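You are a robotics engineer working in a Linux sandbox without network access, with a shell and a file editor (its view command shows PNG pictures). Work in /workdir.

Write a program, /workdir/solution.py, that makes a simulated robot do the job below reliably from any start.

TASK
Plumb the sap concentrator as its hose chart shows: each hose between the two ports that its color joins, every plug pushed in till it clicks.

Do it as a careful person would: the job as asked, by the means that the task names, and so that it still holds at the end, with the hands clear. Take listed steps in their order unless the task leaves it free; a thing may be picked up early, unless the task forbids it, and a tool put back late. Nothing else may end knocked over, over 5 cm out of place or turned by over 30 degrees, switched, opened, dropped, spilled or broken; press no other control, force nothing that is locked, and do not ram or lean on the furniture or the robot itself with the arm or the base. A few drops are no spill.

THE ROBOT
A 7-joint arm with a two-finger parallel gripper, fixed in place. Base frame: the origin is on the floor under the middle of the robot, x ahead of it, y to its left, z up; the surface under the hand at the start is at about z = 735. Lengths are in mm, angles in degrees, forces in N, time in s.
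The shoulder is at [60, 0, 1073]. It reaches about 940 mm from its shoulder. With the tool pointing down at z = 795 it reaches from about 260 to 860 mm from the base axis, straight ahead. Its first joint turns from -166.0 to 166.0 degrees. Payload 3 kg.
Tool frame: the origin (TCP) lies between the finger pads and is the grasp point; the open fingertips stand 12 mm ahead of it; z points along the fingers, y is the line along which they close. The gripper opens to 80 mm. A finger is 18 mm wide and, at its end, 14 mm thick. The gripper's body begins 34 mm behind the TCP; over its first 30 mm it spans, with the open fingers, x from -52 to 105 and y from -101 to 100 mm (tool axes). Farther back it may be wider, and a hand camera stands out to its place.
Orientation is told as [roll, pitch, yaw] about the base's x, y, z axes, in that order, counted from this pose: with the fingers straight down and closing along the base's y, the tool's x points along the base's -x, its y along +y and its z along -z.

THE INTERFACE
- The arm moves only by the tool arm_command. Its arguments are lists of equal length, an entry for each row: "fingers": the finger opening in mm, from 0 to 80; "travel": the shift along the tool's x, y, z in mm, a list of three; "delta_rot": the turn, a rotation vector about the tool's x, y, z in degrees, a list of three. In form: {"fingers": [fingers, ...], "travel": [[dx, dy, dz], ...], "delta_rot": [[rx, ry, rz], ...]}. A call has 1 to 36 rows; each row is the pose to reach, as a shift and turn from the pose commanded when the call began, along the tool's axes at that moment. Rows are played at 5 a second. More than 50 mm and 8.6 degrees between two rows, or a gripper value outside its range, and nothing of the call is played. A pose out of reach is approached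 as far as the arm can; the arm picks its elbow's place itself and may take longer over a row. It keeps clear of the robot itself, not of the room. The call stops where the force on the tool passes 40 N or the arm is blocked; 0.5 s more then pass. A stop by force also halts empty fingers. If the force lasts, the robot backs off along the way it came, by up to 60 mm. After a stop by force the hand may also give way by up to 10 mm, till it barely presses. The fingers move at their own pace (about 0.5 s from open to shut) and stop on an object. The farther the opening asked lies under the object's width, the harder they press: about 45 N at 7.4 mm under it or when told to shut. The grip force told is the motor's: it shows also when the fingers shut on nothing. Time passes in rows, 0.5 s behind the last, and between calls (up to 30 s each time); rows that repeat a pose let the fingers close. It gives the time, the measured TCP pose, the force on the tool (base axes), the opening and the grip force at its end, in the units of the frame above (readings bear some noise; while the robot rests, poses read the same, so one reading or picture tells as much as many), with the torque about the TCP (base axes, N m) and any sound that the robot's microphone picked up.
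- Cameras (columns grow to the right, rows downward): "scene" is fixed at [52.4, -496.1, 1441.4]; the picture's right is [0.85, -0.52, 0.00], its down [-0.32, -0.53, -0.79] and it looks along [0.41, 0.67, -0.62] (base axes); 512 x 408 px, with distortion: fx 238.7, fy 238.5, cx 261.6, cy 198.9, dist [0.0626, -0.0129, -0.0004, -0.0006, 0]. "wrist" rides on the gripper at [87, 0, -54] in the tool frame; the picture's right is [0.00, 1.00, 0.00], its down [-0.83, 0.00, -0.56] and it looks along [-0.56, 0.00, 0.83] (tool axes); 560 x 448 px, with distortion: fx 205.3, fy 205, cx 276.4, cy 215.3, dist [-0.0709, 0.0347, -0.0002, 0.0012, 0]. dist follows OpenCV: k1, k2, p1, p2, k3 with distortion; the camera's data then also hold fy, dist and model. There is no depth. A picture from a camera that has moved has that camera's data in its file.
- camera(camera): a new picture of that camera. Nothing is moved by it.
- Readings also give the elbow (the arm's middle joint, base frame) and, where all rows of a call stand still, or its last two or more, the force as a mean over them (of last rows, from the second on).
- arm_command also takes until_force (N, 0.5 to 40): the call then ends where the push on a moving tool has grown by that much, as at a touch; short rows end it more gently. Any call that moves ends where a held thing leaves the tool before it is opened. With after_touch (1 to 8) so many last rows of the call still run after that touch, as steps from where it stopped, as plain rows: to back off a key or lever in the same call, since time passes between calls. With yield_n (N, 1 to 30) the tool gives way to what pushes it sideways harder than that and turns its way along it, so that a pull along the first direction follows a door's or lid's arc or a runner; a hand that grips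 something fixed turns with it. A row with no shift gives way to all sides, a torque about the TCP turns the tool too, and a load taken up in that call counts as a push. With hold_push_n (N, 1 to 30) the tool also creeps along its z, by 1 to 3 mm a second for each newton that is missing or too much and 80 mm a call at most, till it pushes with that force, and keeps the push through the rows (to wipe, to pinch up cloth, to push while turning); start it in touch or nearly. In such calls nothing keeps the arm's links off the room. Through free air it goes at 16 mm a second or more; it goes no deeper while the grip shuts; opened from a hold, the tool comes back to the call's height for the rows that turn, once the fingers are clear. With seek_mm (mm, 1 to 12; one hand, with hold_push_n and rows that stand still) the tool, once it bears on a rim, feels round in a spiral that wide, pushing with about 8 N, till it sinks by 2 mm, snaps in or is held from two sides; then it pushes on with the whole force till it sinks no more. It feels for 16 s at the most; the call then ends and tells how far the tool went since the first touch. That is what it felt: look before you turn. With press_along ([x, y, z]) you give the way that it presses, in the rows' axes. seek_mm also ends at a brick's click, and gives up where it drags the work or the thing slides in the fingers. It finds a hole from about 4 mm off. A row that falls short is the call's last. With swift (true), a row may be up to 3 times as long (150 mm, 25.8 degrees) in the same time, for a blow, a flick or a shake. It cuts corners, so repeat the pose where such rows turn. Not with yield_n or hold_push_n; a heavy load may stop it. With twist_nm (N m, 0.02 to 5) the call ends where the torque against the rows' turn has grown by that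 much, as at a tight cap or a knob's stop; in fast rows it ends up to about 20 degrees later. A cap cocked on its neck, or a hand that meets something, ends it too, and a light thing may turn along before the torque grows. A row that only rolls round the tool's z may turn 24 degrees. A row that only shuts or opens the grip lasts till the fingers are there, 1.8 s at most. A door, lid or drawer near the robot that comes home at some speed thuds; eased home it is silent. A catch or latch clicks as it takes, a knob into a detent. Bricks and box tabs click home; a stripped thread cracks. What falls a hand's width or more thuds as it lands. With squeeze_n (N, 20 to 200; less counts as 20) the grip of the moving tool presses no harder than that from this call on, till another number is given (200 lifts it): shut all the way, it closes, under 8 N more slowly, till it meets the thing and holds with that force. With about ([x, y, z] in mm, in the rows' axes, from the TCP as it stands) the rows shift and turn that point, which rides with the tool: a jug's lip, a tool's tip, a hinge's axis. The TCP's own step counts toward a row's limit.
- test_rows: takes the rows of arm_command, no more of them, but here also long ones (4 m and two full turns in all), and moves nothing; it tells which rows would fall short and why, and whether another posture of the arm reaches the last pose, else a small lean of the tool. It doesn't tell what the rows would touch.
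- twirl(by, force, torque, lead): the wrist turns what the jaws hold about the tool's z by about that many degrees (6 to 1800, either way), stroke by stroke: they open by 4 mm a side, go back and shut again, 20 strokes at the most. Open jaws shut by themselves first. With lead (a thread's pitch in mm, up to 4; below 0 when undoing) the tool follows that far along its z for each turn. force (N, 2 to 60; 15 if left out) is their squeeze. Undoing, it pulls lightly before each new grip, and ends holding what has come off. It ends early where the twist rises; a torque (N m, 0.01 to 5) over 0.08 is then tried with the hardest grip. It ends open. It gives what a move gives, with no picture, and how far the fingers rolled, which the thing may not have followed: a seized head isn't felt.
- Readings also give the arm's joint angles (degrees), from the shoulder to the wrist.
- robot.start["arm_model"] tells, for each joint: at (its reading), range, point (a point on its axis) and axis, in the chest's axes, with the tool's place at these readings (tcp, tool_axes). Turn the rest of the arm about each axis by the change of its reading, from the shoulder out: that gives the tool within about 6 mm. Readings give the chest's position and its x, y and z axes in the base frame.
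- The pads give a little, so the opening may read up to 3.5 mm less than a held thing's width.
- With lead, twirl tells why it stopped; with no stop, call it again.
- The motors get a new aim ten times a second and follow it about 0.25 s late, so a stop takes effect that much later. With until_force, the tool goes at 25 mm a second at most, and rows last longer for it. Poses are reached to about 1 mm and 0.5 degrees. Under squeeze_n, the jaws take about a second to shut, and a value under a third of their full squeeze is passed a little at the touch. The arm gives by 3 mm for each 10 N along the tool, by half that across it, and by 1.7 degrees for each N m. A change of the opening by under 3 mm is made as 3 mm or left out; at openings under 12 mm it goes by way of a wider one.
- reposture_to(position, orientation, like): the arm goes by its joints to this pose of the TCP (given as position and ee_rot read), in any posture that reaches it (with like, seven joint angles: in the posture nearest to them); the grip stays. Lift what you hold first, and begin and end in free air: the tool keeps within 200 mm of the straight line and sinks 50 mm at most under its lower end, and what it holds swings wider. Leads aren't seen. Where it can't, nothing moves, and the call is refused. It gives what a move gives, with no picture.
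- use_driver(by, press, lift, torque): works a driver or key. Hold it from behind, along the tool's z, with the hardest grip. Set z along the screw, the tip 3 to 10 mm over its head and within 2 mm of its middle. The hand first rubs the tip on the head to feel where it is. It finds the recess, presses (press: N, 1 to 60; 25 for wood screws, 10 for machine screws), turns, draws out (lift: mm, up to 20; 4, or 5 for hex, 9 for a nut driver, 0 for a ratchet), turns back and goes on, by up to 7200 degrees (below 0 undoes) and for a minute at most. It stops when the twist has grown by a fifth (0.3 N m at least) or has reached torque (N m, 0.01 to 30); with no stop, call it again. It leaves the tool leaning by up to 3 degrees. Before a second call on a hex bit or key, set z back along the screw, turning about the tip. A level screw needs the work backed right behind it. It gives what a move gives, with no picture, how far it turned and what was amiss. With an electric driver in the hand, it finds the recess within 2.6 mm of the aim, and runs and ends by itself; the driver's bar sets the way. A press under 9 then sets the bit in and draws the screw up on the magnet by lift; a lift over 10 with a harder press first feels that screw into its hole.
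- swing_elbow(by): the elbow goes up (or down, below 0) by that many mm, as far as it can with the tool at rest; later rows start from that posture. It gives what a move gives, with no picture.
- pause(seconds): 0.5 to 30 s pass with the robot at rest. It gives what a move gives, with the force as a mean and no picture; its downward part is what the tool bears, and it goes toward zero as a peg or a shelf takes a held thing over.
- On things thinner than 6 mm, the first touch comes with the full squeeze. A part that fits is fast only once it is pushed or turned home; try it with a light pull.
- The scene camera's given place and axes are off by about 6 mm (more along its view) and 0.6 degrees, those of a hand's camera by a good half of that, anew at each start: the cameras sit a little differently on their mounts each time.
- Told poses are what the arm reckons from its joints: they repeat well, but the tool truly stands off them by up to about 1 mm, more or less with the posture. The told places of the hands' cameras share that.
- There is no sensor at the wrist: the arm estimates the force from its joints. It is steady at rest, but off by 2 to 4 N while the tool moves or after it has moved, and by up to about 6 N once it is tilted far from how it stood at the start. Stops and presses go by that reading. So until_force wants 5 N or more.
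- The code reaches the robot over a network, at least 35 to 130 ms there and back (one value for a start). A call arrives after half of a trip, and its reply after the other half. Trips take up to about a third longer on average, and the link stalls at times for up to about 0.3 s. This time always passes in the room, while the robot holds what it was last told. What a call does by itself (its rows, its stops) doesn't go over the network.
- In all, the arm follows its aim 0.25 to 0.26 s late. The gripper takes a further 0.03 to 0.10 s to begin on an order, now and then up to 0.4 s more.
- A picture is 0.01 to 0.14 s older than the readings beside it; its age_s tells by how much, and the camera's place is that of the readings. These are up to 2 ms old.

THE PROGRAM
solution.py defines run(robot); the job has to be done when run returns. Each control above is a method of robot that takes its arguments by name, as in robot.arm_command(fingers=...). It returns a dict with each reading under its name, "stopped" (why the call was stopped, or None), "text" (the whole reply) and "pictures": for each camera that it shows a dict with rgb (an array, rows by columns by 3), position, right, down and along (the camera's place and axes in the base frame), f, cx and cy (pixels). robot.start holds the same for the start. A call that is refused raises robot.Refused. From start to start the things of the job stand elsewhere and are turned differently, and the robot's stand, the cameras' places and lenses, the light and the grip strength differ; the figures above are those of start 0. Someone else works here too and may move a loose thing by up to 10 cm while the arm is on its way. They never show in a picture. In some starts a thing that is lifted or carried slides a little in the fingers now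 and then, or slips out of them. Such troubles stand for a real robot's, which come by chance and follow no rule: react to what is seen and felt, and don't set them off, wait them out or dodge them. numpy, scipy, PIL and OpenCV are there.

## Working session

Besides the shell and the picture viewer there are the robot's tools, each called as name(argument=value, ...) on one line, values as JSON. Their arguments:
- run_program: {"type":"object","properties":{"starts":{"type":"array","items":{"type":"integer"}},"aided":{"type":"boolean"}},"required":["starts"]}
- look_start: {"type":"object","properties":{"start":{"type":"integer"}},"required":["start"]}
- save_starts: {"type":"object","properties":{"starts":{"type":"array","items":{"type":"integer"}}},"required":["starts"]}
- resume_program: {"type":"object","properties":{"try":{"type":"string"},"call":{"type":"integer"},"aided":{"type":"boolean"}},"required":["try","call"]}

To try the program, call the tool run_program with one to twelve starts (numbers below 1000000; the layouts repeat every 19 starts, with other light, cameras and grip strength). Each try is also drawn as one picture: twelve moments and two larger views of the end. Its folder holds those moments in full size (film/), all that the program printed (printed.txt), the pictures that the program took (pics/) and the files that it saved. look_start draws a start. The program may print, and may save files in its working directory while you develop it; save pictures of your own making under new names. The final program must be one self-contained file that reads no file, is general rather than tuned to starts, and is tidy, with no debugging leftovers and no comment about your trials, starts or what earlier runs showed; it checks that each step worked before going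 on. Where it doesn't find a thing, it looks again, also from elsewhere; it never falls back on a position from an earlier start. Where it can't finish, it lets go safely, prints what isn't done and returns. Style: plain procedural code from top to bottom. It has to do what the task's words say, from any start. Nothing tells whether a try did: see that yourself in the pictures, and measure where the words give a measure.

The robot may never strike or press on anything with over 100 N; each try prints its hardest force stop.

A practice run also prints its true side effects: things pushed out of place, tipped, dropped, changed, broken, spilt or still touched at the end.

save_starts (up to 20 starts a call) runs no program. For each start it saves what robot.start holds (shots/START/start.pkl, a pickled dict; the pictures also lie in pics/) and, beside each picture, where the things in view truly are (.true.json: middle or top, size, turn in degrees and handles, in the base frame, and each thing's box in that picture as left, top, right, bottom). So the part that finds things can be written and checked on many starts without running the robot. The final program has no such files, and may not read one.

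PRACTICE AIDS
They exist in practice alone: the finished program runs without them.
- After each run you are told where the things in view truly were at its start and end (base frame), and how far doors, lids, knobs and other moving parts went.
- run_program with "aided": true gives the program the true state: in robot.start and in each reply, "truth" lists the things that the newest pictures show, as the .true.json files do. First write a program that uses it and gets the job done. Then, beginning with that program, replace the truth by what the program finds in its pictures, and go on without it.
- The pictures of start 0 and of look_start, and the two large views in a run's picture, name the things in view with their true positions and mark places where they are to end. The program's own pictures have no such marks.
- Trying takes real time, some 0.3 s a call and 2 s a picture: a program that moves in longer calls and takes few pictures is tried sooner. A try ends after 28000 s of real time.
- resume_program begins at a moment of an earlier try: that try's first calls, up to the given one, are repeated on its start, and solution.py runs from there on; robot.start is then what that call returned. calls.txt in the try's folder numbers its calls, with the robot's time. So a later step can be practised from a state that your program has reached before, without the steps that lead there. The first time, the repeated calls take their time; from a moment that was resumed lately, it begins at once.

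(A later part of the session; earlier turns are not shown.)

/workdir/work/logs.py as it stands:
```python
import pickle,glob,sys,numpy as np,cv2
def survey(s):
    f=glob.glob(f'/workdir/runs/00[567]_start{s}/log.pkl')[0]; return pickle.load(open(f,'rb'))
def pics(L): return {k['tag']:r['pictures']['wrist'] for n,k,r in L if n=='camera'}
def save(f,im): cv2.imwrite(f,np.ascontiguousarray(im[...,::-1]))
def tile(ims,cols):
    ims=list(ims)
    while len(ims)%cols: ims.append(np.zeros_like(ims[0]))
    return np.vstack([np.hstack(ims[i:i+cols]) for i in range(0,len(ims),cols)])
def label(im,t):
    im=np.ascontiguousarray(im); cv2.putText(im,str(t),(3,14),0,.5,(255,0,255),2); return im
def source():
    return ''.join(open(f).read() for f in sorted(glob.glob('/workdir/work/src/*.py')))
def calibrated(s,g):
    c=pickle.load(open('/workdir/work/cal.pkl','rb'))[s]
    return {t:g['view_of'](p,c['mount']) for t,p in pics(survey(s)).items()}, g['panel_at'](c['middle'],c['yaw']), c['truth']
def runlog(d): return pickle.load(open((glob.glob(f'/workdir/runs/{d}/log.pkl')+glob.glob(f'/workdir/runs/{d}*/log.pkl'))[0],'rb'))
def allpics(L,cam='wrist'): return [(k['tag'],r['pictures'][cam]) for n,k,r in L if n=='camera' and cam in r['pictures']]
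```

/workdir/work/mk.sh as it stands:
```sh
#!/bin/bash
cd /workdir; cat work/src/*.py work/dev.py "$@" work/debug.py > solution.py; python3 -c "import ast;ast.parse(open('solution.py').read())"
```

```bash
cd /workdir; cat work/src/70_loose.py work/src/80_job.py; cat work/dev.py work/debug.py
```

```text
# ---------------------------------------------------------------- plugs that lie about

def box_of_places(job, middle, half_u, half_v, step):
    levels = np.arange(4 - PANEL_HEIGHT, 30, step)
    return np.vstack([plane_grid(at_height(job, middle, level), job.panel.u, job.panel.v, half_u, half_v, step) for level in levels])


def within_bounds(job, place, level):
    """The nearest place at that height where the hand stays clear of what stands around the work area."""
    u, v = in_panel_frame(job, place)
    return on_panel(job.panel, np.clip(u, -430, 430), np.clip(v, -120, 165), level)


def examine(job, colour, landmark, place):
    """The pose of a loose plug near a place, from three close pictures, or None."""
    views = []
    for u, v in ((-60, 65), (60, 65), (0, -5)):
        travel(job, within_bounds(job, place + u * job.panel.u + v * job.panel.v, TRAVEL_HEIGHT), square_to_panel(job), 80)
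        views.append(look(job))
    plug = search_plug(views, colour, landmark, box_of_places(job, place, 50, 50, 2.5), standing_plugs(job))
    return plug if plug and plug.score > 0.27 else None


def find_loose(job, colour, near):
    """Look all round a place for plugs that stand in no hole, and measure one after the other."""
    views = []
    for u, v in ((-170, 100), (-170, -30), (0, -30), (170, -30), (170, 100), (0, 100)):
        u = np.clip(u + in_panel_frame(job, near)[0], -340, 340)
        travel(job, on_panel(job.panel, u, v, 170), square_to_panel(job, pitch=12), 80)
        views.append(look(job))
    grid = box_of_places(job, on_panel(job.panel, 0, 15, 0), 500, 215, 4.0)
    for landmark in landmarks(colour):
        places = likely_places(views, landmark, grid, standing_plugs(job), 45, 12)
        for place in [place for place in places if np.linalg.norm(place - near) < HOSE_LENGTH][:4]:
            plug = examine(job, colour, landmark, place)
            job.note(f"loose {colour} {desc(job, plug)}", True)
            if plug:
                yield plug


def standing_plugs(job):
    return [plug.foot for plug in job.standing] + [job.panel.ports[port] for port in job.connected]


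def headroom(job, points):
    """How far the lowest of some points stays above the table and the things on it."""
    u, v = in_panel_frame(job, points)
    along, across = (points - job.rest.middle) @ job.rest.u, (points - job.rest.middle) @ job.rest.v
    u = np.abs(u)
    tops = [20 * ((u > 347) & (u < 373) & (v > -37)), 20 * ((u < 373) & (v > -37) & (v < -11)),
            26 * ((u < 373) & (v > 205)), 250 * ((u < 373) & (v > 245)), 26 * ((u < 298) & (v > -71) & (v < 22)),
            26 * ((np.abs(along) < REST_SIZE[0] / 2 + 4) & (np.abs(across) < REST_SIZE[1] / 2 + 3))]
    tops += [57 * (np.linalg.norm((points - foot)[:, :2], axis=1) < 15) for foot in standing_plugs(job)]
    return (points[:, 2] - (job.panel.middle[2] - PANEL_HEIGHT) - np.max(tops, 0)).min()


def hand_points(opening):
    """The underside of the open fingers, the gripper's body and its camera, in the tool frame."""
    x, y = np.eye(3)[:2]
    faces = [plane_grid(np.array([0, side * (opening / 2 + 7), 12]), x, y, 9, 7, 2.3) for side in (-1, 1)]
    faces += [plane_grid(np.array([0, side * (opening / 2 + 11), -8]), x, y, 10, 10, 5) for side in (-1, 1)]
    faces += [plane_grid(np.array([0, 0, -34]), x, y, 52, 101, 6.5), plane_grid(np.array([79, 0, -34]), x, y, 26, 45, 6.5)]
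    return np.vstack([face.reshape(-1, 3) for face in faces])


def hand_fits(job, place, axes, opening=OPENING, margin=0.5):
    return abs(wrist_angle(place, axes)) < WRIST_LIMIT and headroom(job, place + hand_points(opening) @ axes.T) > margin


def pinches(job, plug):
    """Tool poses that have room to take a loose plug by two flats, the most promising first.

    Beside the barb the fingers take the whole body; on other flats they pinch the end above the barb.
    """
    options = []
    for yaw, pitch, roll in product(range(0, 360, 6), (0, 12, -12, 24, -24), (0, 7, -7, 14, -14)):
        axes = tool_axes(yaw, pitch, roll)
        flat = 45 * round(bearing(axes[:, 1] @ plug.axes) / 45)
        normal = plug.axes @ heading(flat)
        held = axes.T @ turn(np.degrees(np.cross(normal, axes[:, 1]))) @ plug.axes
        misfit = np.degrees(np.arccos(min(normal @ axes[:, 1], 1.0)))
        slant = slant_of(held)
        if misfit < 20 and abs(slant) < 100 and all(axes[:, 0] @ failed[:, 0] < 0.95 for failed in job.failed_pinches):
            cost = 1.5 * misfit + 0.4 * abs(slant) + 0.2 * abs(pitch) + 0.8 * abs(roll) + 15 * bool(flat % 180)
            options.append((cost, axes, held, slant, flat % 180 == 0))
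    for cost, axes, held, slant, deep in sorted(options, key=lambda option: option[0])[:80]:
        along = GRIP_HEIGHT if deep else 24.0
        for depth in np.arange(0.0 if deep else 5.5, 8.1, 1.25):
            pivot = np.array([0.0 if deep else 4.0 * np.clip(slant / 45, -1, 1), 0.0, depth])
            place = plug.foot + along * plug.axes[:, 2] - axes @ pivot
            if hand_fits(job, place, axes):
                yield SimpleNamespace(cost=cost + depth, place=place, axes=axes, slant=slant, pivot=pivot, along=along,
                                      barb=turn([0, -slant, 0]) @ held[:, 1], aside=5.0 * (not deep) * plug.axes[:, 2] * [1, 1, 0])
                break


def pivot_pose(job, pinch, wall, part, gap=0.0):
    """The tool's pose partway through righting a plug: its tip stays on a wall while its top swings over it."""
    u, v, edge, inward = wall
    inward, side = heading(job.panel.yaw + inward), np.sign(pinch.slant)
    lean = np.clip(abs(pinch.slant) - 50, 0, 20 if side > 0 else 30)
    tilt = np.radians(np.interp(part, [0, 0.7], [abs(pinch.slant) - lean, 0 if side > 0 else -3]))
    axes = turn(lean * min(1, 2 - 2 * part) * np.cross(UP, inward)) @ tool_axes(bearing(-side * inward))
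    tip = on_panel(job.panel, u, v, edge - 7) - (PLUG_PIN[2] + gap) * inward
    return tip + (pinch.along - PLUG_PIN[1][2]) * (np.cos(tilt) * UP - np.sin(tilt) * inward) - axes @ pinch.pivot, axes


def hose_in_the_way(job, hole, barb, places):
    """How much a hose that leaves a hole in this direction would run over other places."""
    course = np.array([reach * unit(barb + bend * job.panel.v) for reach, bend in zip(range(15, 125, 5), np.linspace(0, 0.4, 22))])
    return sum(4 * max(28 - np.linalg.norm(hole + course - place, axis=1).min(), 0) for place in places if np.linalg.norm(place - hole) > 10)


def port_pose(job, port, barb, start):
    """The tool's best axes over a port, after their drawback. The last hose is just twisted as little as can be."""
    places = list(job.panel.ports) + [plug.foot for plug in job.standing]
    order = 0.3 if len(open_colours(job)) > 1 else 0.03
    options = []
    for off in range(-180, 180, 4):
        axes = tool_axes(usual_barb(job) + off - bearing(TOOL_DOWN @ barb))
        if abs(wrist_angle(port, axes)) < WRIST_LIMIT:
            twist = abs(yaw_change(start, (port, axes)))
            options.append((order * abs(off) + 0.1 * twist + max(twist - 110, 0) + hose_in_the_way(job, port, axes @ barb, places), axes))
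    return min(options, key=lambda option: option[0])


def plan_righting(job, plug, port, partner):
    """The best pinch for a loose plug, with the wall to right it on if it needs that. Both are None if no pinch has room."""
    plans = []
    for pinch in pinches(job, plug):
        start = pinch.place, pinch.axes
        cost, pinch.at_port = port_pose(job, port, pinch.barb, start)
        if abs(pinch.slant) <= 12:
            plans.append((pinch.cost + cost, pinch, None))
            continue
        for wall in WALLS:
            place, axes = pivot_pose(job, pinch, wall, 0.0)
            twist = max(abs(yaw_change(start, (place, axes))), abs(yaw_change((place, axes), (port, pinch.at_port))))
            span = np.linalg.norm(place + 60 * axes @ pinch.barb - partner - 35 * job.panel.v)
            strain = 0.2 * twist + max(twist - 110, 0) + 0.5 * max(span - 140, 0) + 0.1 * np.linalg.norm(place - pinch.place)
            plans.append((pinch.cost + cost + strain + 20, pinch, wall))
    for cost, pinch, wall in sorted(plans, key=lambda plan: plan[0]):
        if wall is None or all(hand_fits(job, *pivot_pose(job, pinch, wall, part), 18, 3) for part in (0.0, 0.4, 1.0)):
            job.note(f"plan {cost:.0f} pinch {pinch.cost:.0f} slant {pinch.slant:.0f} {pinch.pivot} {pinch.along} wall {wall}", True)
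            return pinch, wall
    return None, None


def pivot_upright(job, pinch, wall):
    """Turn a pinched plug pin down in the fingers by pushing its tip against a wall."""
    place, axes = pivot_pose(job, pinch, wall, 0.0, gap=10)
    if travel(job, at_height(job, place, TRAVEL_HEIGHT), axes) and holds_plug(job) and move(job, place, step=15, within=1, until_force=12):
        follow(job, [pivot_pose(job, pinch, wall, part) for part in np.r_[np.linspace(0, 1, 24), 1]], until_force=25)
        move(job, *pivot_pose(job, pinch, wall, 1.0, gap=10))
    rise(job)


def pinched_at(pinch, slant):
    """How a pinched plug sits in the fingers when its pin slants that much."""
    axes = turn([0, slant, 0]) @ np.column_stack([np.cross(pinch.barb, -UP), pinch.barb, -UP])
    return SimpleNamespace(foot=pinch.pivot - pinch.along * axes[:, 2], axes=axes, sure=False)


def allow_for_shove(job, colour, pinch):
    """The fingers may have shoved the plug along before they shut. It then pivots about a point nearer to its top."""
    planned = pinched_at(pinch, pinch.slant)
    shove = np.clip(plug_in_hand(job, colour, planned).foot[0] - planned.foot[0], -2, 8)
    job.note(f"shove {shove:.1f}", shove > 3)
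    pinch.pivot, pinch.along = pinch.pivot - shove / 2 * planned.axes[:, 2], pinch.along + shove / 2


def pick_loose(job, colour, pinch, wall):
    """Take up a loose plug and bring it about upright. Returns how it sits in the fingers, or None."""
    travel(job, at_height(job, pinch.place, TRAVEL_HEIGHT), pinch.axes, OPENING)
    if not grip(job, pinch.place, pinch.axes, pinch.aside):
        job.note("pinch failed", True)
        job.failed_pinches.append(pinch.axes)
        let_go(job)
        return None
    if pinch.aside.any() and pinch.slant > 30:
        allow_for_shove(job, colour, pinch)
    if wall:
        pivot_upright(job, pinch, wall)
    return pinched_at(pinch, 0 if wall else pinch.slant)


def plan_landing(job, holes, reach, barb):
    """The hole and the tool's axes for a held plug with which its hose's loose end, at `reach`, lies on the panel."""
    options = []
    for hole, yaw in product(holes, range(0, 360, 6)):
        axes = tool_axes(yaw)
        if abs(wrist_angle(hole, axes)) < WRIST_LIMIT:
            landing = hole + axes @ reach
            u, v = in_panel_frame(job, landing)
            crowding = sum(max(60 - np.linalg.norm(landing - foot), 0) for foot in standing_plugs(job))
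            cost = (0.04 * ((v - LANDING_V) ** 2 + max(abs(u) - 245, 0) ** 2) + crowding
                    + hose_in_the_way(job, hole, axes @ barb, standing_plugs(job))
                    + 0.2 * abs(yaw_change((job.at, job.axes), (hole, axes))) + 20 * (port_at(job, hole) is None))
            options.append((cost, hole, axes))
    return min(options, key=lambda option: option[0])[1:]


def lay_on_panel(job, colour, hole, loose):
    """Lift a hose by the plug in a hole and set that down again so that the loose end comes to lie on the panel."""
    hold = pick(job, colour, hole)
    if hold is None:
        return
    job.connected.discard(port_at(job, hole))
    reach, barb = job.axes.T @ (0.93 * (loose.foot - hole) * [1, 1, 0]), hold.axes[:, 1]
    travel(job, at_height(job, hole, 300), job.aim_axes)
    hole, axes = plan_landing(job, [hole] + [job.panel.ports[port] for port in open_ports(job, colour)], reach, barb)
    job.note(f"lay {uvh(job, hole)} barb {wrap(bearing(axes @ barb) - job.panel.yaw):.0f} -> {uvh(job, hole + axes @ reach)}")
    hanging = axes @ (55 * unit(reach) + 55 * barb)
    for level in (300, 170):
        travel(job, at_height(job, hole + axes @ reach - hanging, level), axes)
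    if not plug_in(job, colour, hold, hole, axes):
        put_down(job)


# ---------------------------------------------------------------- the job

def find_panel(job):
    """Find the port row and calibrate the hand camera on it. Returns the pictures taken, or None."""
    views, ruled_out = [view_of(picture) for picture in job.robot.start["pictures"].values()], []
    for side in (200, -200, 0, 0):
        job.panel = guess_panel(views, ruled_out)
        ruled_out.append(job.panel)
        repose(job, *LOOKOUTS[0])
        row = find_port_row(look(job), job.panel)
        if row is None:
            repose(job, side, -40, 330, 0, 10)
            views = [look(job), view_of(job.robot.camera(camera="scene")["pictures"]["scene"])]
            row = find_port_row(views[0], job.panel)
        if row:
            job.panel = row
            pictures = tour(job)
            if calibrate(job, pictures):
                job.gains = white_balance([view_of(picture, job.mount) for picture in pictures], job.panel)
                return pictures
            ruled_out.pop()
    return None


def tour(job):
    pictures = []
    rise(job)
    for u, v, level, yaw, pitch in LOOKOUTS:
        travel(job, on_panel(job.panel, u, v, level), square_to_panel(job, yaw, pitch), 80)
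        pictures.append(look(job).picture)
    return pictures


def find_wiring(job):
    wiring = None
    for pose in CHART_VIEWS:
        repose(job, *pose)
        wiring = read_chart(look(job), job.panel)
        if wiring:
            break
    repose(job, *LOOKOUTS[0])
    return wiring


def take_stock(job, pictures):
    """Note where the rest is, which plugs stand in it and which ports are empty."""
    views = [view_of(picture, job.mount, job.gains) for picture in pictures]
    job.rest = find_rest(views, job.panel) or job.rest
    job.standing = plugs_in_rest(views, job.rest) if job.rest else []
    job.empty = empty_ports(views, job.panel)
    job.connected -= set(job.empty)
    job.note("stock " + "".join(p.colour[0] for p in job.standing) + f" {job.empty}")


def next_move(job, plugs, ports):
    """The standing plug to take next and its port: hoses don't cross themselves and are stretched least."""
    if len(ports) == 1:
        return max(plugs, key=lambda plug: plug.score).foot, ports[0]
    left, *_, right = sorted((plug.foot for plug in plugs), key=lambda foot: foot @ job.panel.u)
    if np.linalg.norm(right - job.panel.ports[ports[0]]) < np.linalg.norm(left - job.panel.ports[ports[1]]):
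        return left, ports[0]
    return right, ports[1]


def connect_standing(job, colour, hole, port):
    """Bring a plug from a hole into a port, or else put it back. Returns whether it clicked."""
    hold = pick(job, colour, hole)
    if hold is None:
        return False
    taken = job.aim_axes
    _, axes = port_pose(job, job.panel.ports[port], hold.axes[:, 1], (job.at, taken))
    if not plug_in(job, colour, hold, job.panel.ports[port], axes):
        job.snagged = holds_plug(job)
        if not (job.snagged and plug_in(job, colour, hold, hole, taken)):
            put_down(job)
    return port in job.connected


def connect_loose(job, colour, partner):
    """Bring a plug that stands in no hole into a port. `partner` is the hole with the hose's other plug, if there is one."""
    ports = job.panel.ports[open_ports(job, colour)]
    anchor = ports[0] if partner is None else partner
    for plug in find_loose(job, colour, anchor):
        port = min(ports, key=lambda port: np.linalg.norm(port - plug.foot))
        pinch, wall = plan_righting(job, plug, port, anchor)
        if pinch:
            hold = pick_loose(job, colour, pinch, wall)
            if hold and not plug_in(job, colour, hold, port, pinch.at_port):
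                put_down(job)
            return
        if partner is not None:
            lay_on_panel(job, colour, partner, plug)
            break
    job.failed_pinches.clear()


def connect(job, colour):
    """Bring one more plug of a colour into its port. After anything unusual, look everything over anew."""
    ports = open_ports(job, colour)
    standing = [plug for plug in job.standing if plug.colour == colour]
    if len(standing) >= len(ports):
        if connect_standing(job, colour, *next_move(job, standing, ports)):
            return
    elif not any(connect_standing(job, colour, job.panel.ports[port], port) for port in ports if port not in job.empty):
        holes = [plug.foot for plug in standing] + [job.panel.ports[port] for port in job.wiring[colour] if port not in ports]
        connect_loose(job, colour, holes[0] if holes else None)
    take_stock(job, tour(job))


def plan_order(job):
    """Work along the rest toward a hose with a loose plug. It goes last, as it may come to lie in loops over other ports."""
    loose = [colour for colour in COLOURS if sum(plug.colour == colour for plug in job.standing) < 2]
    job.way = -1 if loose and loose[-1] in COLOURS[:2] else 1
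    return sorted(COLOURS[::job.way], key=lambda colour: colour in loose)


def plumb(job):
    """Do the job. Returns what isn't done, or None."""
    pictures = find_panel(job)
    if pictures is None:
        return "the port panel wasn't found"
    take_stock(job, pictures)
    if job.rest is None:
        take_stock(job, tour(job))
    job.wiring = find_wiring(job)
    job.note(f"{job.wiring and sum(job.wiring.values(), [])}", str(job.wiring and sum(job.wiring.values(), [])) != "[0, 2, 1, 3, 4, 6, 5, 8, 7, 9]")
    if job.rest is None or job.wiring is None:
        return "the hose rest wasn't found" if job.wiring else "the chart couldn't be read"
    order = plan_order(job)
    for _ in range(3):
        for colour in order:
            for _ in range(6):
                if open_ports(job, colour):
                    connect(job, colour)
        take_stock(job, tour(job))
        if not open_colours(job):
            return None
    return "these hoses aren't plugged in at both ends: " + ", ".join(open_colours(job))


def run(robot):
    job = SimpleNamespace(robot=robot, mount=np.zeros(6), gains=np.ones(3), fingers=80.0, clicked=False, panel=None, rest=None,
                          standing=[], empty=[], connected=set(), failed_pinches=[], snagged=False, way=1)
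    dev(job)
    take_reading(job, robot.start)
    reset_aim(job)
    undone = plumb(job)
    travel(job, on_panel(job.panel, 0, 30, 240), square_to_panel(job, 0, 20), 80)
    print(f"Not done: {undone}." if undone else "All ten plugs have clicked into their ports.")

# ---- development notes
def extra(r):
    return ' '.join(l for l in r['text'].split('\n') if not l.startswith(('clock','position','ee_rot','wrist_force','moment','width','finger_f','joint','elbow','chest')))
def uvh(job,p):
    d=np.array(p)-job.panel.middle; return np.round([d@job.panel.u,d@job.panel.v,d[2]],1)
def brief(job):
    r=job.reply
    return f"t={r['clock']} uvh={uvh(job,job.at)} w={r['width']} F={r['wrist_force']} {r['stopped'] or ''} {extra(r)}"[:260]
def true_near(job,c,p):
    T=[t for t in job.robot.log[-1][2].get('truth',[]) if t['name']==c+' hose plug']
    return min(T,key=lambda t:np.linalg.norm(t['centre']-p)) if T else None
def show(job,name=None):
    T=job.robot.camera(camera='scene').get('truth',[])+job.robot.camera(camera='wrist').get('truth',[]); out=[]
    for t in T:
        if 'plug' in t['name'] and (name is None or name in t['name']) and not any(t['centre']==o['centre'] for o in out):
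            out.append(t); print('   ',t['name'][:-10],uvh(job,t['centre']).round(),'tilt',t['tilt'],'yaw',round(wrap(t['yaw']-job.panel.yaw)))
    return out
def desc(job,p):
    if p is None: return 'None'
    P=job.panel
    return f"s{p.score:.2f} uvh {uvh(job,p.foot+p.axes@[0,4.5,5]).round()} tilt {np.degrees(np.arccos(p.axes[2,2])):.0f} top {wrap(bearing(p.axes[:,2])-P.yaw):.0f} barb {wrap(bearing(p.axes[:,1])-P.yaw):.0f} el {np.degrees(np.arcsin(p.axes[2,1])):.0f}"
def dev(job):
    f=open('notes.txt','w')
    def note(t,loud=False):
        n=len(job.robot.log)-1
        job.robot.tag=t.split(' s0')[0][:20]
        if getattr(job,'panel',None): job.robot.log[0][1].update(mount=job.mount,gains=job.gains,middle=job.panel.middle,yaw=job.panel.yaw)
        print(n,t,brief(job),file=f,flush=True)
        if loud: print(n,t,brief(job)[:90] if job.reply['stopped'] else '')
    def note_held(c,h,foot):
        t=true_near(job,c,job.at); tf=job.axes.T@(t['centre']-job.at)-h.axes@[0,4.5,5]-foot if t else np.zeros(3)
        note(f"held s{h.score:.2f} {np.round(h.foot-foot,1)} p{slant_of(h.axes):.0f} z{foot[2]:.0f} true {np.round(tf)} t{t and t['tilt']}",bool(t and (np.abs(tf).max()>4.6 or t['tilt']>6)) or abs(foot[2]-21)>3)
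    def dbg():
        job.robot.tag='dbg'; r=job.reply; look(job); T=[t for t in job.robot.log[-1][2].get('truth',[]) if 'plug' in t['name']]
        t=min(T,key=lambda t:np.linalg.norm(t['centre']-job.at)) if T else dict(tilt=None,centre=job.at)
        print('  ',len(job.robot.log)-1,uvh(job,job.at).round(),r['width'],r['wrist_force'],(r['stopped'] or '')[18:50],'tilt',t['tilt'],np.round(job.axes.T@(t['centre']-job.at)))
    job.note,job.note_held,job.dbg=note,note_held,dbg
def resumed(robot,run):
    import pickle,glob
    c=pickle.load(open(glob.glob(f'/workdir/runs/{run}/log.pkl')[0],'rb'))[0][1]
    job=SimpleNamespace(robot=robot,mount=c['mount'],gains=c.get('gains',np.ones(3)),panel=panel_at(c['middle'],c['yaw']),fingers=0.0,rest=None,standing=[],connected=set(),clicked=False,empty=[],failed_pinches=[],snagged=False,way=1)
    dev(job); job.wiring=dict(white=[0,2],yellow=[1,3],green=[4,6],blue=[5,8],red=[7,9])
    if 'position' not in robot.start: robot.start=robot.pause(seconds=0.5)
    take_reading(job,robot.start); reset_aim(job); job.fingers=0.0 if job.reply['finger_force']>10 else float(round(job.reply['width']))
    return job
def begin(robot):
    job = SimpleNamespace(robot=robot, mount=np.zeros(6), gains=np.ones(3), fingers=80.0, rest=None, standing=[], connected=set(),clicked=False,empty=[],failed_pinches=[],snagged=False,way=1)
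    dev(job); take_reading(job, robot.start); reset_aim(job)
    take_stock(job, find_panel(job)); job.wiring=dict(white=[0,2],yellow=[1,3],green=[4,6],blue=[5,8],red=[7,9])
    return job

# ---- development wrapper
import pickle as _pickle, traceback as _tb
class _Proxy:
    def __init__(s, r):
        s._r = r; s.start = r.start; s.Refused = r.Refused; s.log = [('start', {}, r.start)]; s.tag = ''
    def __getattr__(s, n):
        f = getattr(s._r, n)
        def g(**k):
            r = f(**k)
            s.log.append((n, dict(k, tag=s.tag), r)); return r
        return g
_run = run
def run(robot):
    p = _Proxy(robot)
    try:
        _run(p)
    except Exception:
        print(_tb.format_exc())
    finally:
        _pickle.dump(p.log, open('log.pkl', 'wb'))
```

```bash
cd /workdir; work/mk.sh
```

```text
(no output)
```

run_program(starts=[56,59,62,57,60,63], aided=true)

```text
start 56: the program ran to its end; ended at 463 s after 270 calls; force stops 1, the hardest at 40 N; side effects: none; picture: runs/033_start56/film.png
truly, at the start (base frame, mm): white hose middle [629.0, -211.0, 751.0]; white hose plug middle [597.0, -127.0, 766.0], turned -135.0 degrees; white hose plug middle [546.0, -178.0, 766.0], turned -135.0 degrees; yellow hose middle [539.0, -301.0, 751.0]; yellow hose plug middle [506.0, -218.0, 766.0], turned -135.0 degrees; yellow hose plug middle [455.0, -269.0, 766.0], turned -135.0 degrees; green hose middle [448.0, -392.0, 751.0]; green hose plug middle [416.0, -308.0, 766.0], turned -135.0 degrees; green hose plug middle [365.0, -359.0, 766.0], turned -135.0 degrees; blue hose middle [358.0, -482.0, 751.0]; blue hose plug middle [325.0, -399.0, 766.0], turned -135.0 degrees; blue hose plug middle [274.0, -450.0, 766.0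], turned -135.0 degrees; red hose middle [207.0, -607.0, 756.0]; red hose plug middle [235.0, -490.0, 766.0], turned -144.0 degrees; red hose plug middle [87.0, -640.0, 745.0], turned -126.0 degrees; hose rest middle [387.0, -330.0, 748.0], turned -135.0 degrees
truly, at the end (base frame, mm): white hose middle [569.0, -167.0, 769.0]; white hose plug middle [533.0, -102.0, 766.0], turned -97.0 degrees; white hose plug middle [451.0, -183.0, 766.0], turned -85.0 degrees; yellow hose middle [525.0, -213.0, 772.0]; yellow hose plug middle [489.0, -145.0, 766.0], turned -97.0 degrees; yellow hose plug middle [407.0, -228.0, 766.0], turned -97.0 degrees; green hose middle [404.0, -337.0, 769.0]; green hose plug middle [369.0, -266.0, 766.0], turned -97.0 degrees; green hose plug middle [287.0, -348.0, 766.0], turned -97.0 degrees; blue hose middle [334.0, -399.0, 772.0]; blue hose plug middle [325.0, -310.0, 766.0], turned -97.0 degrees; blue hose plug middle [205.0, -430.0, 766.0], turned -97.0 degrees; red hose middle [266.0, -475.0, 773.0]; red hose plug middle [248.0, -387.0, 766.0], turned -109.0 degrees; red hose plug middle [162.0, -470.0, 766.0], turned -71.0 degrees; hose rest middle [392.0, -323.0, 748.0], turned -135.0 degrees
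195 loose red s0.69 uvh [428.  69. -18.] tilt 87 top -113 barb 157 el 4 
195 plan 140 pinch 61 slant -75 [-4.    0.    6.75] 24.0 wall (369, 110, -6, 180) 
214 held s0.70 [ 1.8  0.9 -0.2] p10 z29 true [-1.  0. -0.] t11 
All ten plugs have clicked into their ports.

start 59: the program ran to its end; ended at 516 s after 302 calls; force stops 0; side effects: none; picture: runs/033_start59/film.png
truly, at the start (base frame, mm): white hose middle [337.0, 624.0, 750.0]; white hose plug middle [258.0, 606.0, 766.0], turned -46.0 degrees; white hose plug middle [308.0, 554.0, 766.0], turned -46.0 degrees; yellow hose middle [427.0, 533.0, 751.0]; yellow hose plug middle [347.0, 514.0, 766.0], turned -46.0 degrees; yellow hose plug middle [397.0, 462.0, 766.0], turned -46.0 degrees; green hose middle [516.0, 441.0, 750.0]; green hose plug middle [435.0, 422.0, 766.0], turned -46.0 degrees; green hose plug middle [485.0, 370.0, 766.0], turned -46.0 degrees; blue hose middle [605.0, 349.0, 750.0]; blue hose plug middle [524.0, 329.0, 766.0], turned -46.0 degrees; blue hose plug middle [574.0, 277.0, 766.0], turned -46.0 degrees; red hose middle [694.0, 236.0, 769.0]; red hose plug middle [613.0, 236.0, 766.0], turned -50.0 degrees; red hose plug middle [694.0, 141.0, 745.0], turned -49.0 degrees; hose rest middle [457.0, 392.0, 748.0], turned -46.0 degrees
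truly, at the end (base frame, mm): white hose middle [272.0, 524.0, 765.0]; white hose plug middle [208.0, 497.0, 766.0], turned -7.0 degrees; white hose plug middle [289.0, 415.0, 766.0], turned -3.0 degrees; yellow hose middle [316.0, 482.0, 769.0]; yellow hose plug middle [252.0, 454.0, 766.0], turned -7.0 degrees; yellow hose plug middle [334.0, 372.0, 766.0], turned -7.0 degrees; green hose middle [439.0, 362.0, 769.0]; green hose plug middle [372.0, 333.0, 766.0], turned -8.0 degrees; green hose plug middle [454.0, 251.0, 766.0], turned -7.0 degrees; blue hose middle [505.0, 294.0, 771.0]; blue hose plug middle [416.0, 290.0, 766.0], turned -7.0 degrees; blue hose plug middle [536.0, 169.0, 766.0], turned -6.0 degrees; red hose middle [591.0, 220.0, 770.0]; red hose plug middle [495.0, 211.0, 766.0], turned -60.0 degrees; red hose plug middle [575.0, 127.0, 766.0], turned 25.0 degrees; hose rest middle [458.0, 391.0, 748.0], turned -46.0 degrees
192 loose red s0.57 uvh [331.  96. -15.] tilt 91 top -95 barb 175 el 13 
230 above 0.00 0.00 
230 not there 
248 loose red s0.63 uvh [259. -26.   8.] tilt 88 top -106 barb 164 el 5 
248 plan 95 pinch 61 slant -76 [-4.    0.    6.75] 24.0 wall (210, -68, 0, 90) 
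267 held s0.54 [-2.6 -0.6 -0.1] p-8 z32 true [-3.  0. -0.] t7 
All ten plugs have clicked into their ports.

start 62: the program ran to its end; ended at 553 s after 344 calls; force stops 0; side effects: none; picture: runs/033_start62/film.png
truly, at the start (base frame, mm): white hose middle [281.0, 771.0, 751.0]; white hose plug middle [198.0, 738.0, 766.0], turned -45.0 degrees; white hose plug middle [249.0, 687.0, 766.0], turned -45.0 degrees; yellow hose middle [372.0, 680.0, 751.0]; yellow hose plug middle [288.0, 648.0, 766.0], turned -45.0 degrees; yellow hose plug middle [339.0, 597.0, 766.0], turned -45.0 degrees; green hose middle [462.0, 590.0, 751.0]; green hose plug middle [379.0, 557.0, 766.0], turned -45.0 degrees; green hose plug middle [430.0, 506.0, 766.0], turned -45.0 degrees; blue hose middle [553.0, 499.0, 751.0]; blue hose plug middle [469.0, 467.0, 766.0], turned -45.0 degrees; blue hose plug middle [520.0, 416.0, 766.0], turned -45.0 degrees; red hose middle [627.0, 342.0, 759.0]; red hose plug middle [561.0, 376.0, 766.0], turned -52.0 degrees; red hose plug middle [619.0, 283.0, 743.0], turned 96.0 degrees; hose rest middle [401.0, 528.0, 748.0], turned -45.0 degrees
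truly, at the end (base frame, mm): white hose middle [242.0, 709.0, 769.0]; white hose plug middle [173.0, 674.0, 766.0], turned -7.0 degrees; white hose plug middle [254.0, 592.0, 766.0], turned 5.0 degrees; yellow hose middle [286.0, 666.0, 772.0]; yellow hose plug middle [216.0, 631.0, 766.0], turned -7.0 degrees; yellow hose plug middle [299.0, 548.0, 766.0], turned -8.0 degrees; green hose middle [410.0, 544.0, 770.0]; green hose plug middle [337.0, 510.0, 766.0], turned -7.0 degrees; green hose plug middle [418.0, 428.0, 766.0], turned -3.0 degrees; blue hose middle [470.0, 475.0, 773.0]; blue hose plug middle [380.0, 467.0, 766.0], turned -9.0 degrees; blue hose plug middle [501.0, 346.0, 766.0], turned -7.0 degrees; red hose middle [531.0, 358.0, 785.0]; red hose plug middle [460.0, 388.0, 766.0], turned -54.0 degrees; red hose plug middle [541.0, 295.0, 766.0], turned 159.0 degrees; hose rest middle [404.0, 525.0, 748.0], turned -45.0 degrees
178 pick failed t=284.1 uvh=[92.  58.8 45.5] w=0.0 F=[0.6, 0.9, 0.6] stopped in row 4: the held thing left
236 loose red s0.40 uvh [327.  42. -18.] tilt 86 top 38 barb -52 el -7 
291 loose red s0.52 uvh [232. -19.   8.] tilt 90 top 28 barb -62 el -5 
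291 plan 129 pinch 68 slant -79 [-4.    0.    6.75] 24.0 wall (210, -68, 0, 90) 
308 held s0.85 [ 4.4  0.4 -0. ] p0 z31 true [ 2.  1. -0.] t3 
All ten plugs have clicked into their ports.

start 57: the program ran to its end; ended at 376 s after 238 calls; force stops 0; side effects: none; picture: runs/033_start57/film.png
truly, at the start (base frame, mm): white hose middle [353.0, 646.0, 751.0]; white hose plug middle [268.0, 616.0, 766.0], turned -46.0 degrees; white hose plug middle [318.0, 563.0, 766.0], turned -48.0 degrees; yellow hose middle [441.0, 553.0, 751.0]; yellow hose plug middle [357.0, 523.0, 766.0], turned -47.0 degrees; yellow hose plug middle [406.0, 471.0, 766.0], turned -47.0 degrees; green hose middle [529.0, 460.0, 751.0]; green hose plug middle [445.0, 430.0, 766.0], turned -47.0 degrees; green hose plug middle [494.0, 378.0, 766.0], turned -47.0 degrees; blue hose middle [617.0, 367.0, 751.0]; blue hose plug middle [533.0, 337.0, 766.0], turned -47.0 degrees; blue hose plug middle [582.0, 285.0, 766.0], turned -47.0 degrees; red hose middle [705.0, 274.0, 751.0]; red hose plug middle [621.0, 244.0, 766.0], turned -47.0 degrees; red hose plug middle [670.0, 192.0, 766.0], turned -47.0 degrees; hose rest middle [466.0, 401.0, 748.0], turned -47.0 degrees
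truly, at the end (base frame, mm): white hose middle [309.0, 567.0, 770.0]; white hose plug middle [243.0, 533.0, 766.0], turned -7.0 degrees; white hose plug middle [324.0, 451.0, 766.0], turned 12.0 degrees; yellow hose middle [357.0, 524.0, 773.0]; yellow hose plug middle [287.0, 489.0, 766.0], turned -7.0 degrees; yellow hose plug middle [369.0, 407.0, 766.0], turned -7.0 degrees; green hose middle [481.0, 403.0, 770.0]; green hose plug middle [407.0, 369.0, 766.0], turned -7.0 degrees; green hose plug middle [489.0, 287.0, 766.0], turned -7.0 degrees; blue hose middle [543.0, 333.0, 773.0]; blue hose plug middle [451.0, 325.0, 766.0], turned -7.0 degrees; blue hose plug middle [571.0, 204.0, 766.0], turned -7.0 degrees; red hose middle [638.0, 258.0, 768.0]; red hose plug middle [531.0, 246.0, 766.0], turned -63.0 degrees; red hose plug middle [617.0, 161.0, 766.0], turned -47.0 degrees; hose rest middle [464.0, 401.0, 748.0], turned -47.0 degrees
All ten plugs have clicked into their ports.

start 60: the program ran to its end; ended at 388 s after 230 calls; force stops 0; side effects: none; picture: runs/033_start60/film.png
truly, at the start (base frame, mm): white hose middle [231.0, 739.0, 769.0]; white hose plug middle [183.0, 741.0, 766.0], turned -54.0 degrees; white hose plug middle [226.0, 683.0, 766.0], turned -53.0 degrees; yellow hose middle [348.0, 662.0, 767.0]; yellow hose plug middle [259.0, 638.0, 766.0], turned -53.0 degrees; yellow hose plug middle [302.0, 580.0, 766.0], turned -54.0 degrees; green hose middle [412.0, 548.0, 750.0]; green hose plug middle [335.0, 535.0, 766.0], turned -53.0 degrees; green hose plug middle [378.0, 477.0, 766.0], turned -54.0 degrees; blue hose middle [495.0, 450.0, 751.0]; blue hose plug middle [412.0, 432.0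, 766.0], turned -53.0 degrees; blue hose plug middle [455.0, 374.0, 766.0], turned -53.0 degrees; red hose middle [575.0, 349.0, 751.0]; red hose plug middle [488.0, 329.0, 766.0], turned -53.0 degrees; red hose plug middle [531.0, 272.0, 766.0], turned -53.0 degrees; hose rest middle [353.0, 503.0, 748.0], turned -53.0 degrees
truly, at the end (base frame, mm): white hose middle [143.0, 611.0, 765.0]; white hose plug middle [101.0, 604.0, 766.0], turned 6.0 degrees; white hose plug middle [184.0, 522.0, 766.0], turned -7.0 degrees; yellow hose middle [213.0, 597.0, 767.0]; yellow hose plug middle [146.0, 560.0, 766.0], turned -8.0 degrees; yellow hose plug middle [228.0, 478.0, 766.0], turned -7.0 degrees; green hose middle [325.0, 467.0, 763.0]; green hose plug middle [266.0, 440.0, 766.0], turned -7.0 degrees; green hose plug middle [348.0, 357.0, 766.0], turned -7.0 degrees; blue hose middle [398.0, 403.0, 773.0]; blue hose plug middle [310.0, 396.0, 766.0], turned -7.0 degrees; blue hose plug middle [430.0, 276.0, 766.0], turned -7.0 degrees; red hose middle [502.0, 320.0, 770.0]; red hose plug middle [390.0, 316.0, 766.0], turned -79.0 degrees; red hose plug middle [476.0, 231.0, 766.0], turned -55.0 degrees; hose rest middle [352.0, 503.0, 748.0], turned -53.0 degrees
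All ten plugs have clicked into their ports.

start 63: the program ran to its end; ended at 384 s after 232 calls; force stops 1, the hardest at 40 N; side effects: none; picture: runs/033_start63/film.png
truly, at the start (base frame, mm): white hose middle [389.0, 685.0, 751.0]; white hose plug middle [300.0, 659.0, 766.0], turned -44.0 degrees; white hose plug middle [353.0, 609.0, 766.0], turned -44.0 degrees; yellow hose middle [482.0, 595.0, 751.0]; yellow hose plug middle [393.0, 571.0, 766.0], turned -44.0 degrees; yellow hose plug middle [445.0, 521.0, 766.0], turned -44.0 degrees; green hose middle [574.0, 506.0, 751.0]; green hose plug middle [486.0, 483.0, 766.0], turned -44.0 degrees; green hose plug middle [538.0, 433.0, 766.0], turned -44.0 degrees; blue hose middle [667.0, 417.0, 751.0]; blue hose plug middle [579.0, 395.0, 766.0], turned -44.0 degrees; blue hose plug middle [631.0, 345.0, 766.0], turned -44.0 degrees; red hose middle [759.0, 328.0, 751.0]; red hose plug middle [672.0, 306.0, 766.0], turned -43.0 degrees; red hose plug middle [724.0, 257.0, 766.0], turned -44.0 degrees; hose rest middle [509.0, 454.0, 748.0], turned -44.0 degrees
truly, at the end (base frame, mm): white hose middle [348.0, 600.0, 770.0]; white hose plug middle [279.0, 568.0, 766.0], turned -7.0 degrees; white hose plug middle [359.0, 486.0, 766.0], turned 12.0 degrees; yellow hose middle [397.0, 555.0, 773.0]; yellow hose plug middle [322.0, 524.0, 766.0], turned -7.0 degrees; yellow hose plug middle [404.0, 442.0, 766.0], turned -7.0 degrees; green hose middle [520.0, 434.0, 771.0]; green hose plug middle [443.0, 404.0, 766.0], turned -7.0 degrees; green hose plug middle [525.0, 322.0, 766.0], turned -7.0 degrees; blue hose middle [580.0, 365.0, 772.0]; blue hose plug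 middle [486.0, 360.0, 766.0], turned -7.0 degrees; blue hose plug middle [607.0, 240.0, 766.0], turned -7.0 degrees; red hose middle [683.0, 266.0, 762.0]; red hose plug middle [567.0, 280.0, 766.0], turned -83.0 degrees; red hose plug middle [652.0, 196.0, 766.0], turned -44.0 degrees; hose rest middle [505.0, 455.0, 748.0], turned -44.0 degrees
All ten plugs have clicked into their ports.
```

View /workdir/runs/033_start62/film.png

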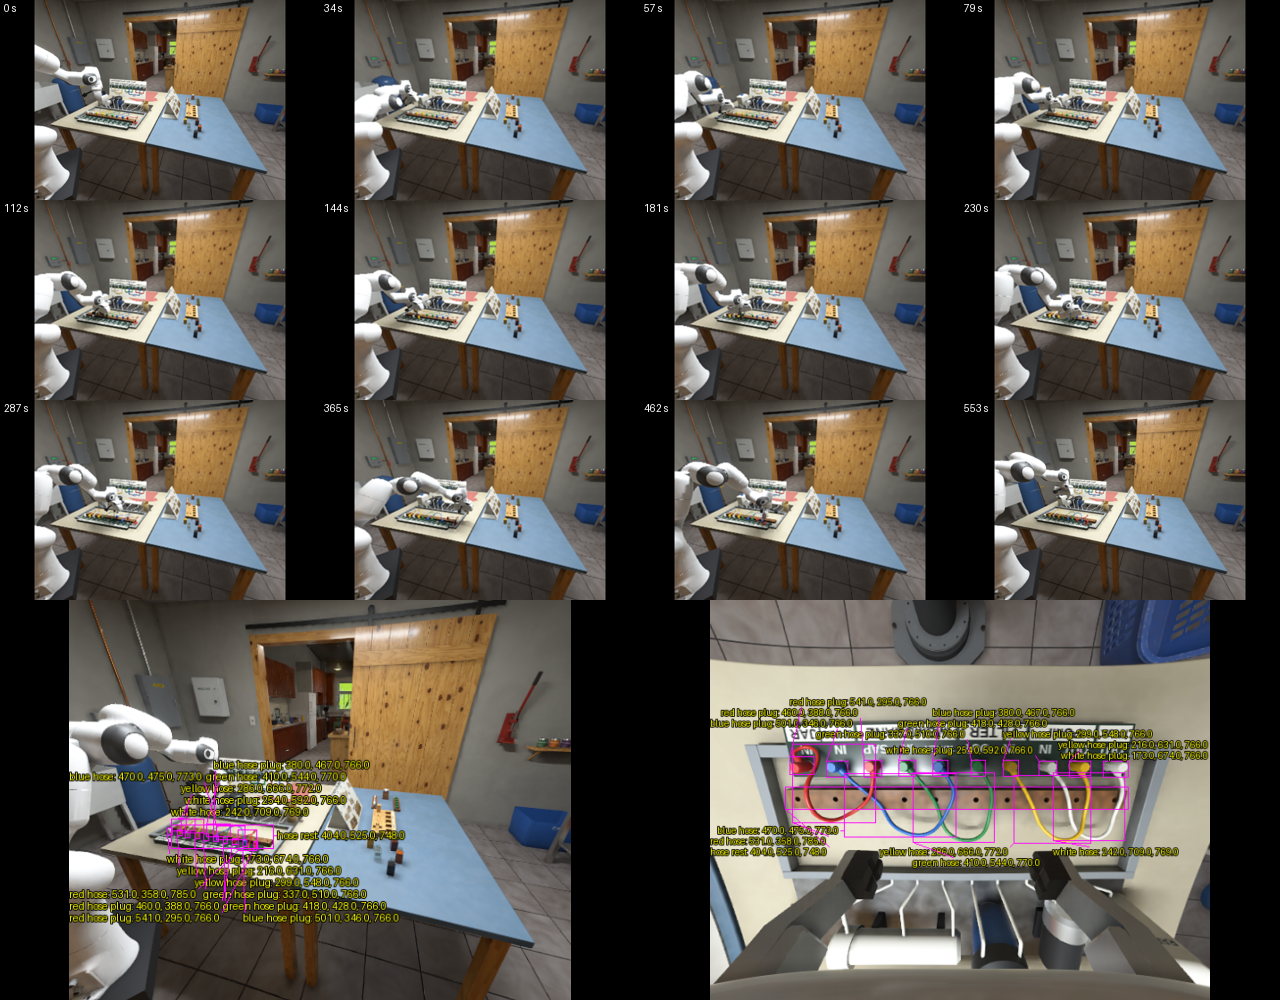

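```bash
cd /workdir; grep -n "40 N\|passed" runs/033_start56/calls.txt runs/033_start63/calls.txt | head; cat runs/033_start63/notes.txt | cut -c1-220 | head -70; cat work/calls.py
```

```text
14 stock wwyyggbbrr [0, 1, 2, 3, 4, 5, 6, 7, 8, 9] t=16.2 uvh=[-308.9   83.8  160.6] w=80.0 F=[0.9, 1.3, 2.0]  
17 [0, 2, 1, 3, 4, 6, 5, 8, 7, 9] t=28.7 uvh=[-2.000e-01  6.460e+01  2.403e+02] w=80.0 F=[0.6, 1.3, 0.9]  
20 above 0.84 1.00 t=32.4 uvh=[-315.3  153.9   95.6] w=31.2 F=[-0.2, 1.0, 0.2]  
22 pick white s0.73 yaw -0 h0 t=33.7 uvh=[-314.4   78.    80.4] w=31.2 F=[0.5, 0.2, 1.5]  
31 held s0.64 [-0.3  0.6 -0. ] p-0 z21 true [-1. -0. -0.] t0 t=49.4 uvh=[-263.2   -0.6   84.9] w=16.5 F=[1.8, 1.0, -0.3]  
34 port 0 True d20.3 t=56.9 uvh=[-262.    -0.4   20.9] w=16.5 F=[-1.1, -1.0, 2.0] stopped in row 2: it sank and bears again, or is held from two sides; the commanded pose is now the measured one mean force: [-0.52, -1.65
39 above 0.86 1.00 t=62.5 uvh=[-243.1  155.8   94.6] w=30.5 F=[2.1, 0.6, 0.9]  
41 pick white s0.84 yaw 51 h0 t=64.8 uvh=[-239.9   79.3   79.8] w=30.5 F=[1.5, -0.1, 0.7]  
50 held s0.55 [-0.8  0.6 -0. ] p-4 z22 true [-2. -0. -0.] t4 t=81.6 uvh=[-1.472e+02 -1.000e-01  8.450e+01] w=16.5 F=[2.1, 2.2, 1.1]  
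56 port 2 True d20.6 t=95.6 uvh=[-145.1   -0.5   21.1] w=16.5 F=[0.6, 0.3, 1.3] stopped in row 2: it sank and bears again, or is held from two sides; the commanded pose is now the measured one mean force: [0.61, -1.12, 1
61 above 0.70 1.00 t=101.6 uvh=[-187.5  156.7   95.2] w=30.5 F=[1.3, -0.5, 0.8]  
63 pick yellow s0.65 yaw -0 h0 t=102.9 uvh=[-187.    81.3   79.8] w=30.5 F=[2.0, 1.1, 0.8]  
71 held s0.78 [-0.9  0.4 -0. ] p-2 z21 true [-2. -0. -1.] t0 t=117.2 uvh=[-2.014e+02 -2.000e-01  8.550e+01] w=16.5 F=[0.6, 1.3, 0.1]  
76 port 1 True d20.2 t=126.2 uvh=[-199.9   -1.1   21. ] w=16.5 F=[0.9, -0.1, 3.0] stopped in row 2: it sank and bears again, or is held from two sides; the commanded pose is now the measured one mean force: [0.95, -1.22,
81 above 0.37 1.00 t=131.8 uvh=[-114.6  159.6   93.6] w=30.5 F=[0.4, 1.7, 0.6]  
83 pick yellow s0.46 yaw 60 h-0 t=134.3 uvh=[-114.6   81.7   79.3] w=30.5 F=[0.9, 1.0, 0.3]  
90 held s0.65 [-0.3  0.7 -0. ] p-4 z21 true [-2. -1. -1.] t4 t=147.9 uvh=[-85.2   0.5  85.6] w=16.5 F=[0.3, 1.0, -0.2]  
96 port 3 True d20.6 t=163.3 uvh=[-84.3  -0.2  20. ] w=16.5 F=[-0.3, -0.3, 3.0] stopped in row 2: it sank and bears again, or is held from two sides; the commanded pose is now the measured one mean force: [0.36, 0.15, 12
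101 above 0.78 1.00 t=168.9 uvh=[-59.9 160.5  94.3] w=30.5 F=[0.5, 0.5, 0.3]  
103 pick green s0.67 yaw -0 h-0 t=170.2 uvh=[-59.  85.  80.] w=30.5 F=[2.0, 0.2, 1.4]  
111 held s0.71 [ 0.4  0.7 -0. ] p-4 z21 true [-2. -0. -0.] t0 t=184.1 uvh=[-31.5  -0.2  84.6] w=16.5 F=[1.7, 2.1, -0.1]  stops so far: 1, the hardest at 40 N
115 port 4 True d20.1 t=193.1 uvh=[-29.9  -0.9  20.8] w=16.5 F=[-0.2, -0.8, 2.4] stopped in row 2: it sank and bears again, or is held from two sides; the commanded pose is now the measured one mean force: [0.02, -0.71, 
120 above 0.38 1.00 t=198.7 uvh=[ 11.9 163.3  94.2] w=30.5 F=[1.9, 0.4, 0.3]  stops so far: 1, the hardest at 40 N
122 pick green s0.60 yaw 57 h-0 t=201.3 uvh=[14.  86.9 80. ] w=30.5 F=[1.2, 1.9, 0.6]  stops so far: 1, the hardest at 40 N
129 held s0.70 [-0.1  0.6 -0. ] p-3 z20 true [-0. -0. -1.] t2 t=215.9 uvh=[84.9 -0.1 85.6] w=16.5 F=[0.5, 0.8, 0.4]  stops so far: 1, the hardest at 40 N
133 port 6 True d20.5 t=224.0 uvh=[85.2  0.4 19.9] w=16.5 F=[1.3, 1.3, 1.0] stopped in row 2: it sank and bears again, or is held from two sides; the commanded pose is now the measured one mean force: [-0.06, 0.44, 10.25
138 above 0.81 1.00 t=229.5 uvh=[ 68.1 164.1  95. ] w=30.5 F=[1.0, 0.2, 0.0]  stops so far: 1, the hardest at 40 N
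140 pick blue s0.70 yaw -0 h-0 t=230.8 uvh=[69.2 88.1 80. ] w=30.5 F=[1.9, 0.1, 0.7]  stops so far: 1, the hardest at 40 N
147 held s0.80 [ 0.6  1.1 -0. ] p-1 z21 true [-0.  0. -1.] t0 t=244.8 uvh=[31.8 -0.2 84.5] w=16.5 F=[1.7, 0.2, 0.6]  stops so far: 1, the hardest at 40 N
153 port 5 True d20.2 t=254.5 uvh=[31.7 -0.  21. ] w=16.5 F=[0.5, -0.5, 3.0] stopped in row 2: it sank and bears again, or is held from two sides; the commanded pose is now the measured one mean force: [-0.8, -1.03, 10.5
158 above 0.79 1.00 t=260.0 uvh=[139.9 165.9  94.2] w=30.5 F=[0.3, 0.9, 1.2]  stops so far: 1, the hardest at 40 N
160 pick blue s0.80 yaw 69 h0 t=262.9 uvh=[140.9  88.4  79. ] w=30.5 F=[1.4, 1.2, 0.7]  stops so far: 1, the hardest at 40 N
169 held s0.69 [ 0.7  1.  -0. ] p-3 z22 true [-0. -0. -1.] t3 t=279.2 uvh=[201.6   0.5  86. ] w=16.5 F=[0.3, 1.3, -0.4]  stops so far: 1, the hardest at 40 N
174 port 8 True d20.6 t=289.1 uvh=[201.3   0.3  21. ] w=16.5 F=[1.0, 0.9, 2.0] stopped in row 2: it sank and bears again, or is held from two sides; the commanded pose is now the measured one mean force: [-0.53, 0.48, 12
179 above 0.73 1.00 t=294.8 uvh=[269.  169.3  94.8] w=30.5 F=[1.4, 0.9, 0.9]  stops so far: 1, the hardest at 40 N
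181 pick red s0.58 yaw -0 h0 t=296.1 uvh=[267.8  92.7  80.1] w=30.5 F=[1.8, 0.7, 0.8]  stops so far: 1, the hardest at 40 N
188 held s0.74 [ 1.7  0.5 -0. ] p-3 z20 true [-1. -0.  1.] t0 t=309.9 uvh=[ 2.624e+02 -2.000e-01  8.500e+01] w=16.5 F=[1.2, 0.6, 0.4]  stops so far: 1, the hardest at 40 N
193 port 9 True d19.9 t=320.8 uvh=[ 2.617e+02 -1.000e-01  2.050e+01] w=16.5 F=[-2.3, -0.3, 2.0] stopped in row 2: it sank and bears again, or is held from two sides; the commanded pose is now the measured one mean force:
198 above 0.72 1.00 t=326.5 uvh=[196.4 167.   94.5] w=30.5 F=[0.8, 1.0, 0.0]  stops so far: 1, the hardest at 40 N
200 pick red s0.53 yaw -39 h0 t=328.6 uvh=[192.   89.6  79.2] w=30.5 F=[1.4, 1.8, 1.3]  stops so far: 1, the hardest at 40 N
209 held s0.71 [ 0.4  0.1 -0. ] p-4 z21 true [-1. -1.  0.] t2 t=344.9 uvh=[138.7   0.3  84.8] w=17.0 F=[2.9, -0.4, -0.5]  stops so far: 1, the hardest at 40 N
216 port 7 True d20.3 t=362.5 uvh=[139.4  -0.   20.6] w=16.5 F=[0.8, 0.8, 1.6] stopped in row 2: it sank and bears again, or is held from two sides; the commanded pose is now the measured one mean force: [0.49, 1.15, 11.
231 stock w [] t=379.4 uvh=[-309.9   80.   159.4] w=80.0 F=[1.7, 1.0, 0.1]  stops so far: 1, the hardest at 40 N
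import sys,re; sys.path.insert(0,'/workdir/work')
from logs import *
L=runlog(sys.argv[1]); a,b=int(sys.argv[2]),int(sys.argv[3])
skip=('clock','position','ee_rot','wrist_force','moment','width','finger_f','joint','elbow','chest','stopped in','stops so','mean force')
for i,(n,k,r) in enumerate(L):
    if not a<=i<=b: continue
    if n=='camera': print(i,'cam',k['tag']); continue
    if 'position' not in r: print(i,n,r.get('text','')[:150]); continue
    o={q:w for q,w in k.items() if q not in('fingers','travel','delta_rot','tag','position','orientation','like')}
    ex=' '.join(l for l in r['text'].split('\n') if not l.startswith(skip))
    print(i,(len(k['fingers']),k['fingers'][-1],np.round(k['travel'][-1],1).tolist()) if n=='arm_command' else n,o or '',r['position'],r['ee_rot'],'w',r['width'],r['finger_force'],'F',r['wrist_force'],(r['stopped'] or '')[:70],ex[:130])
```

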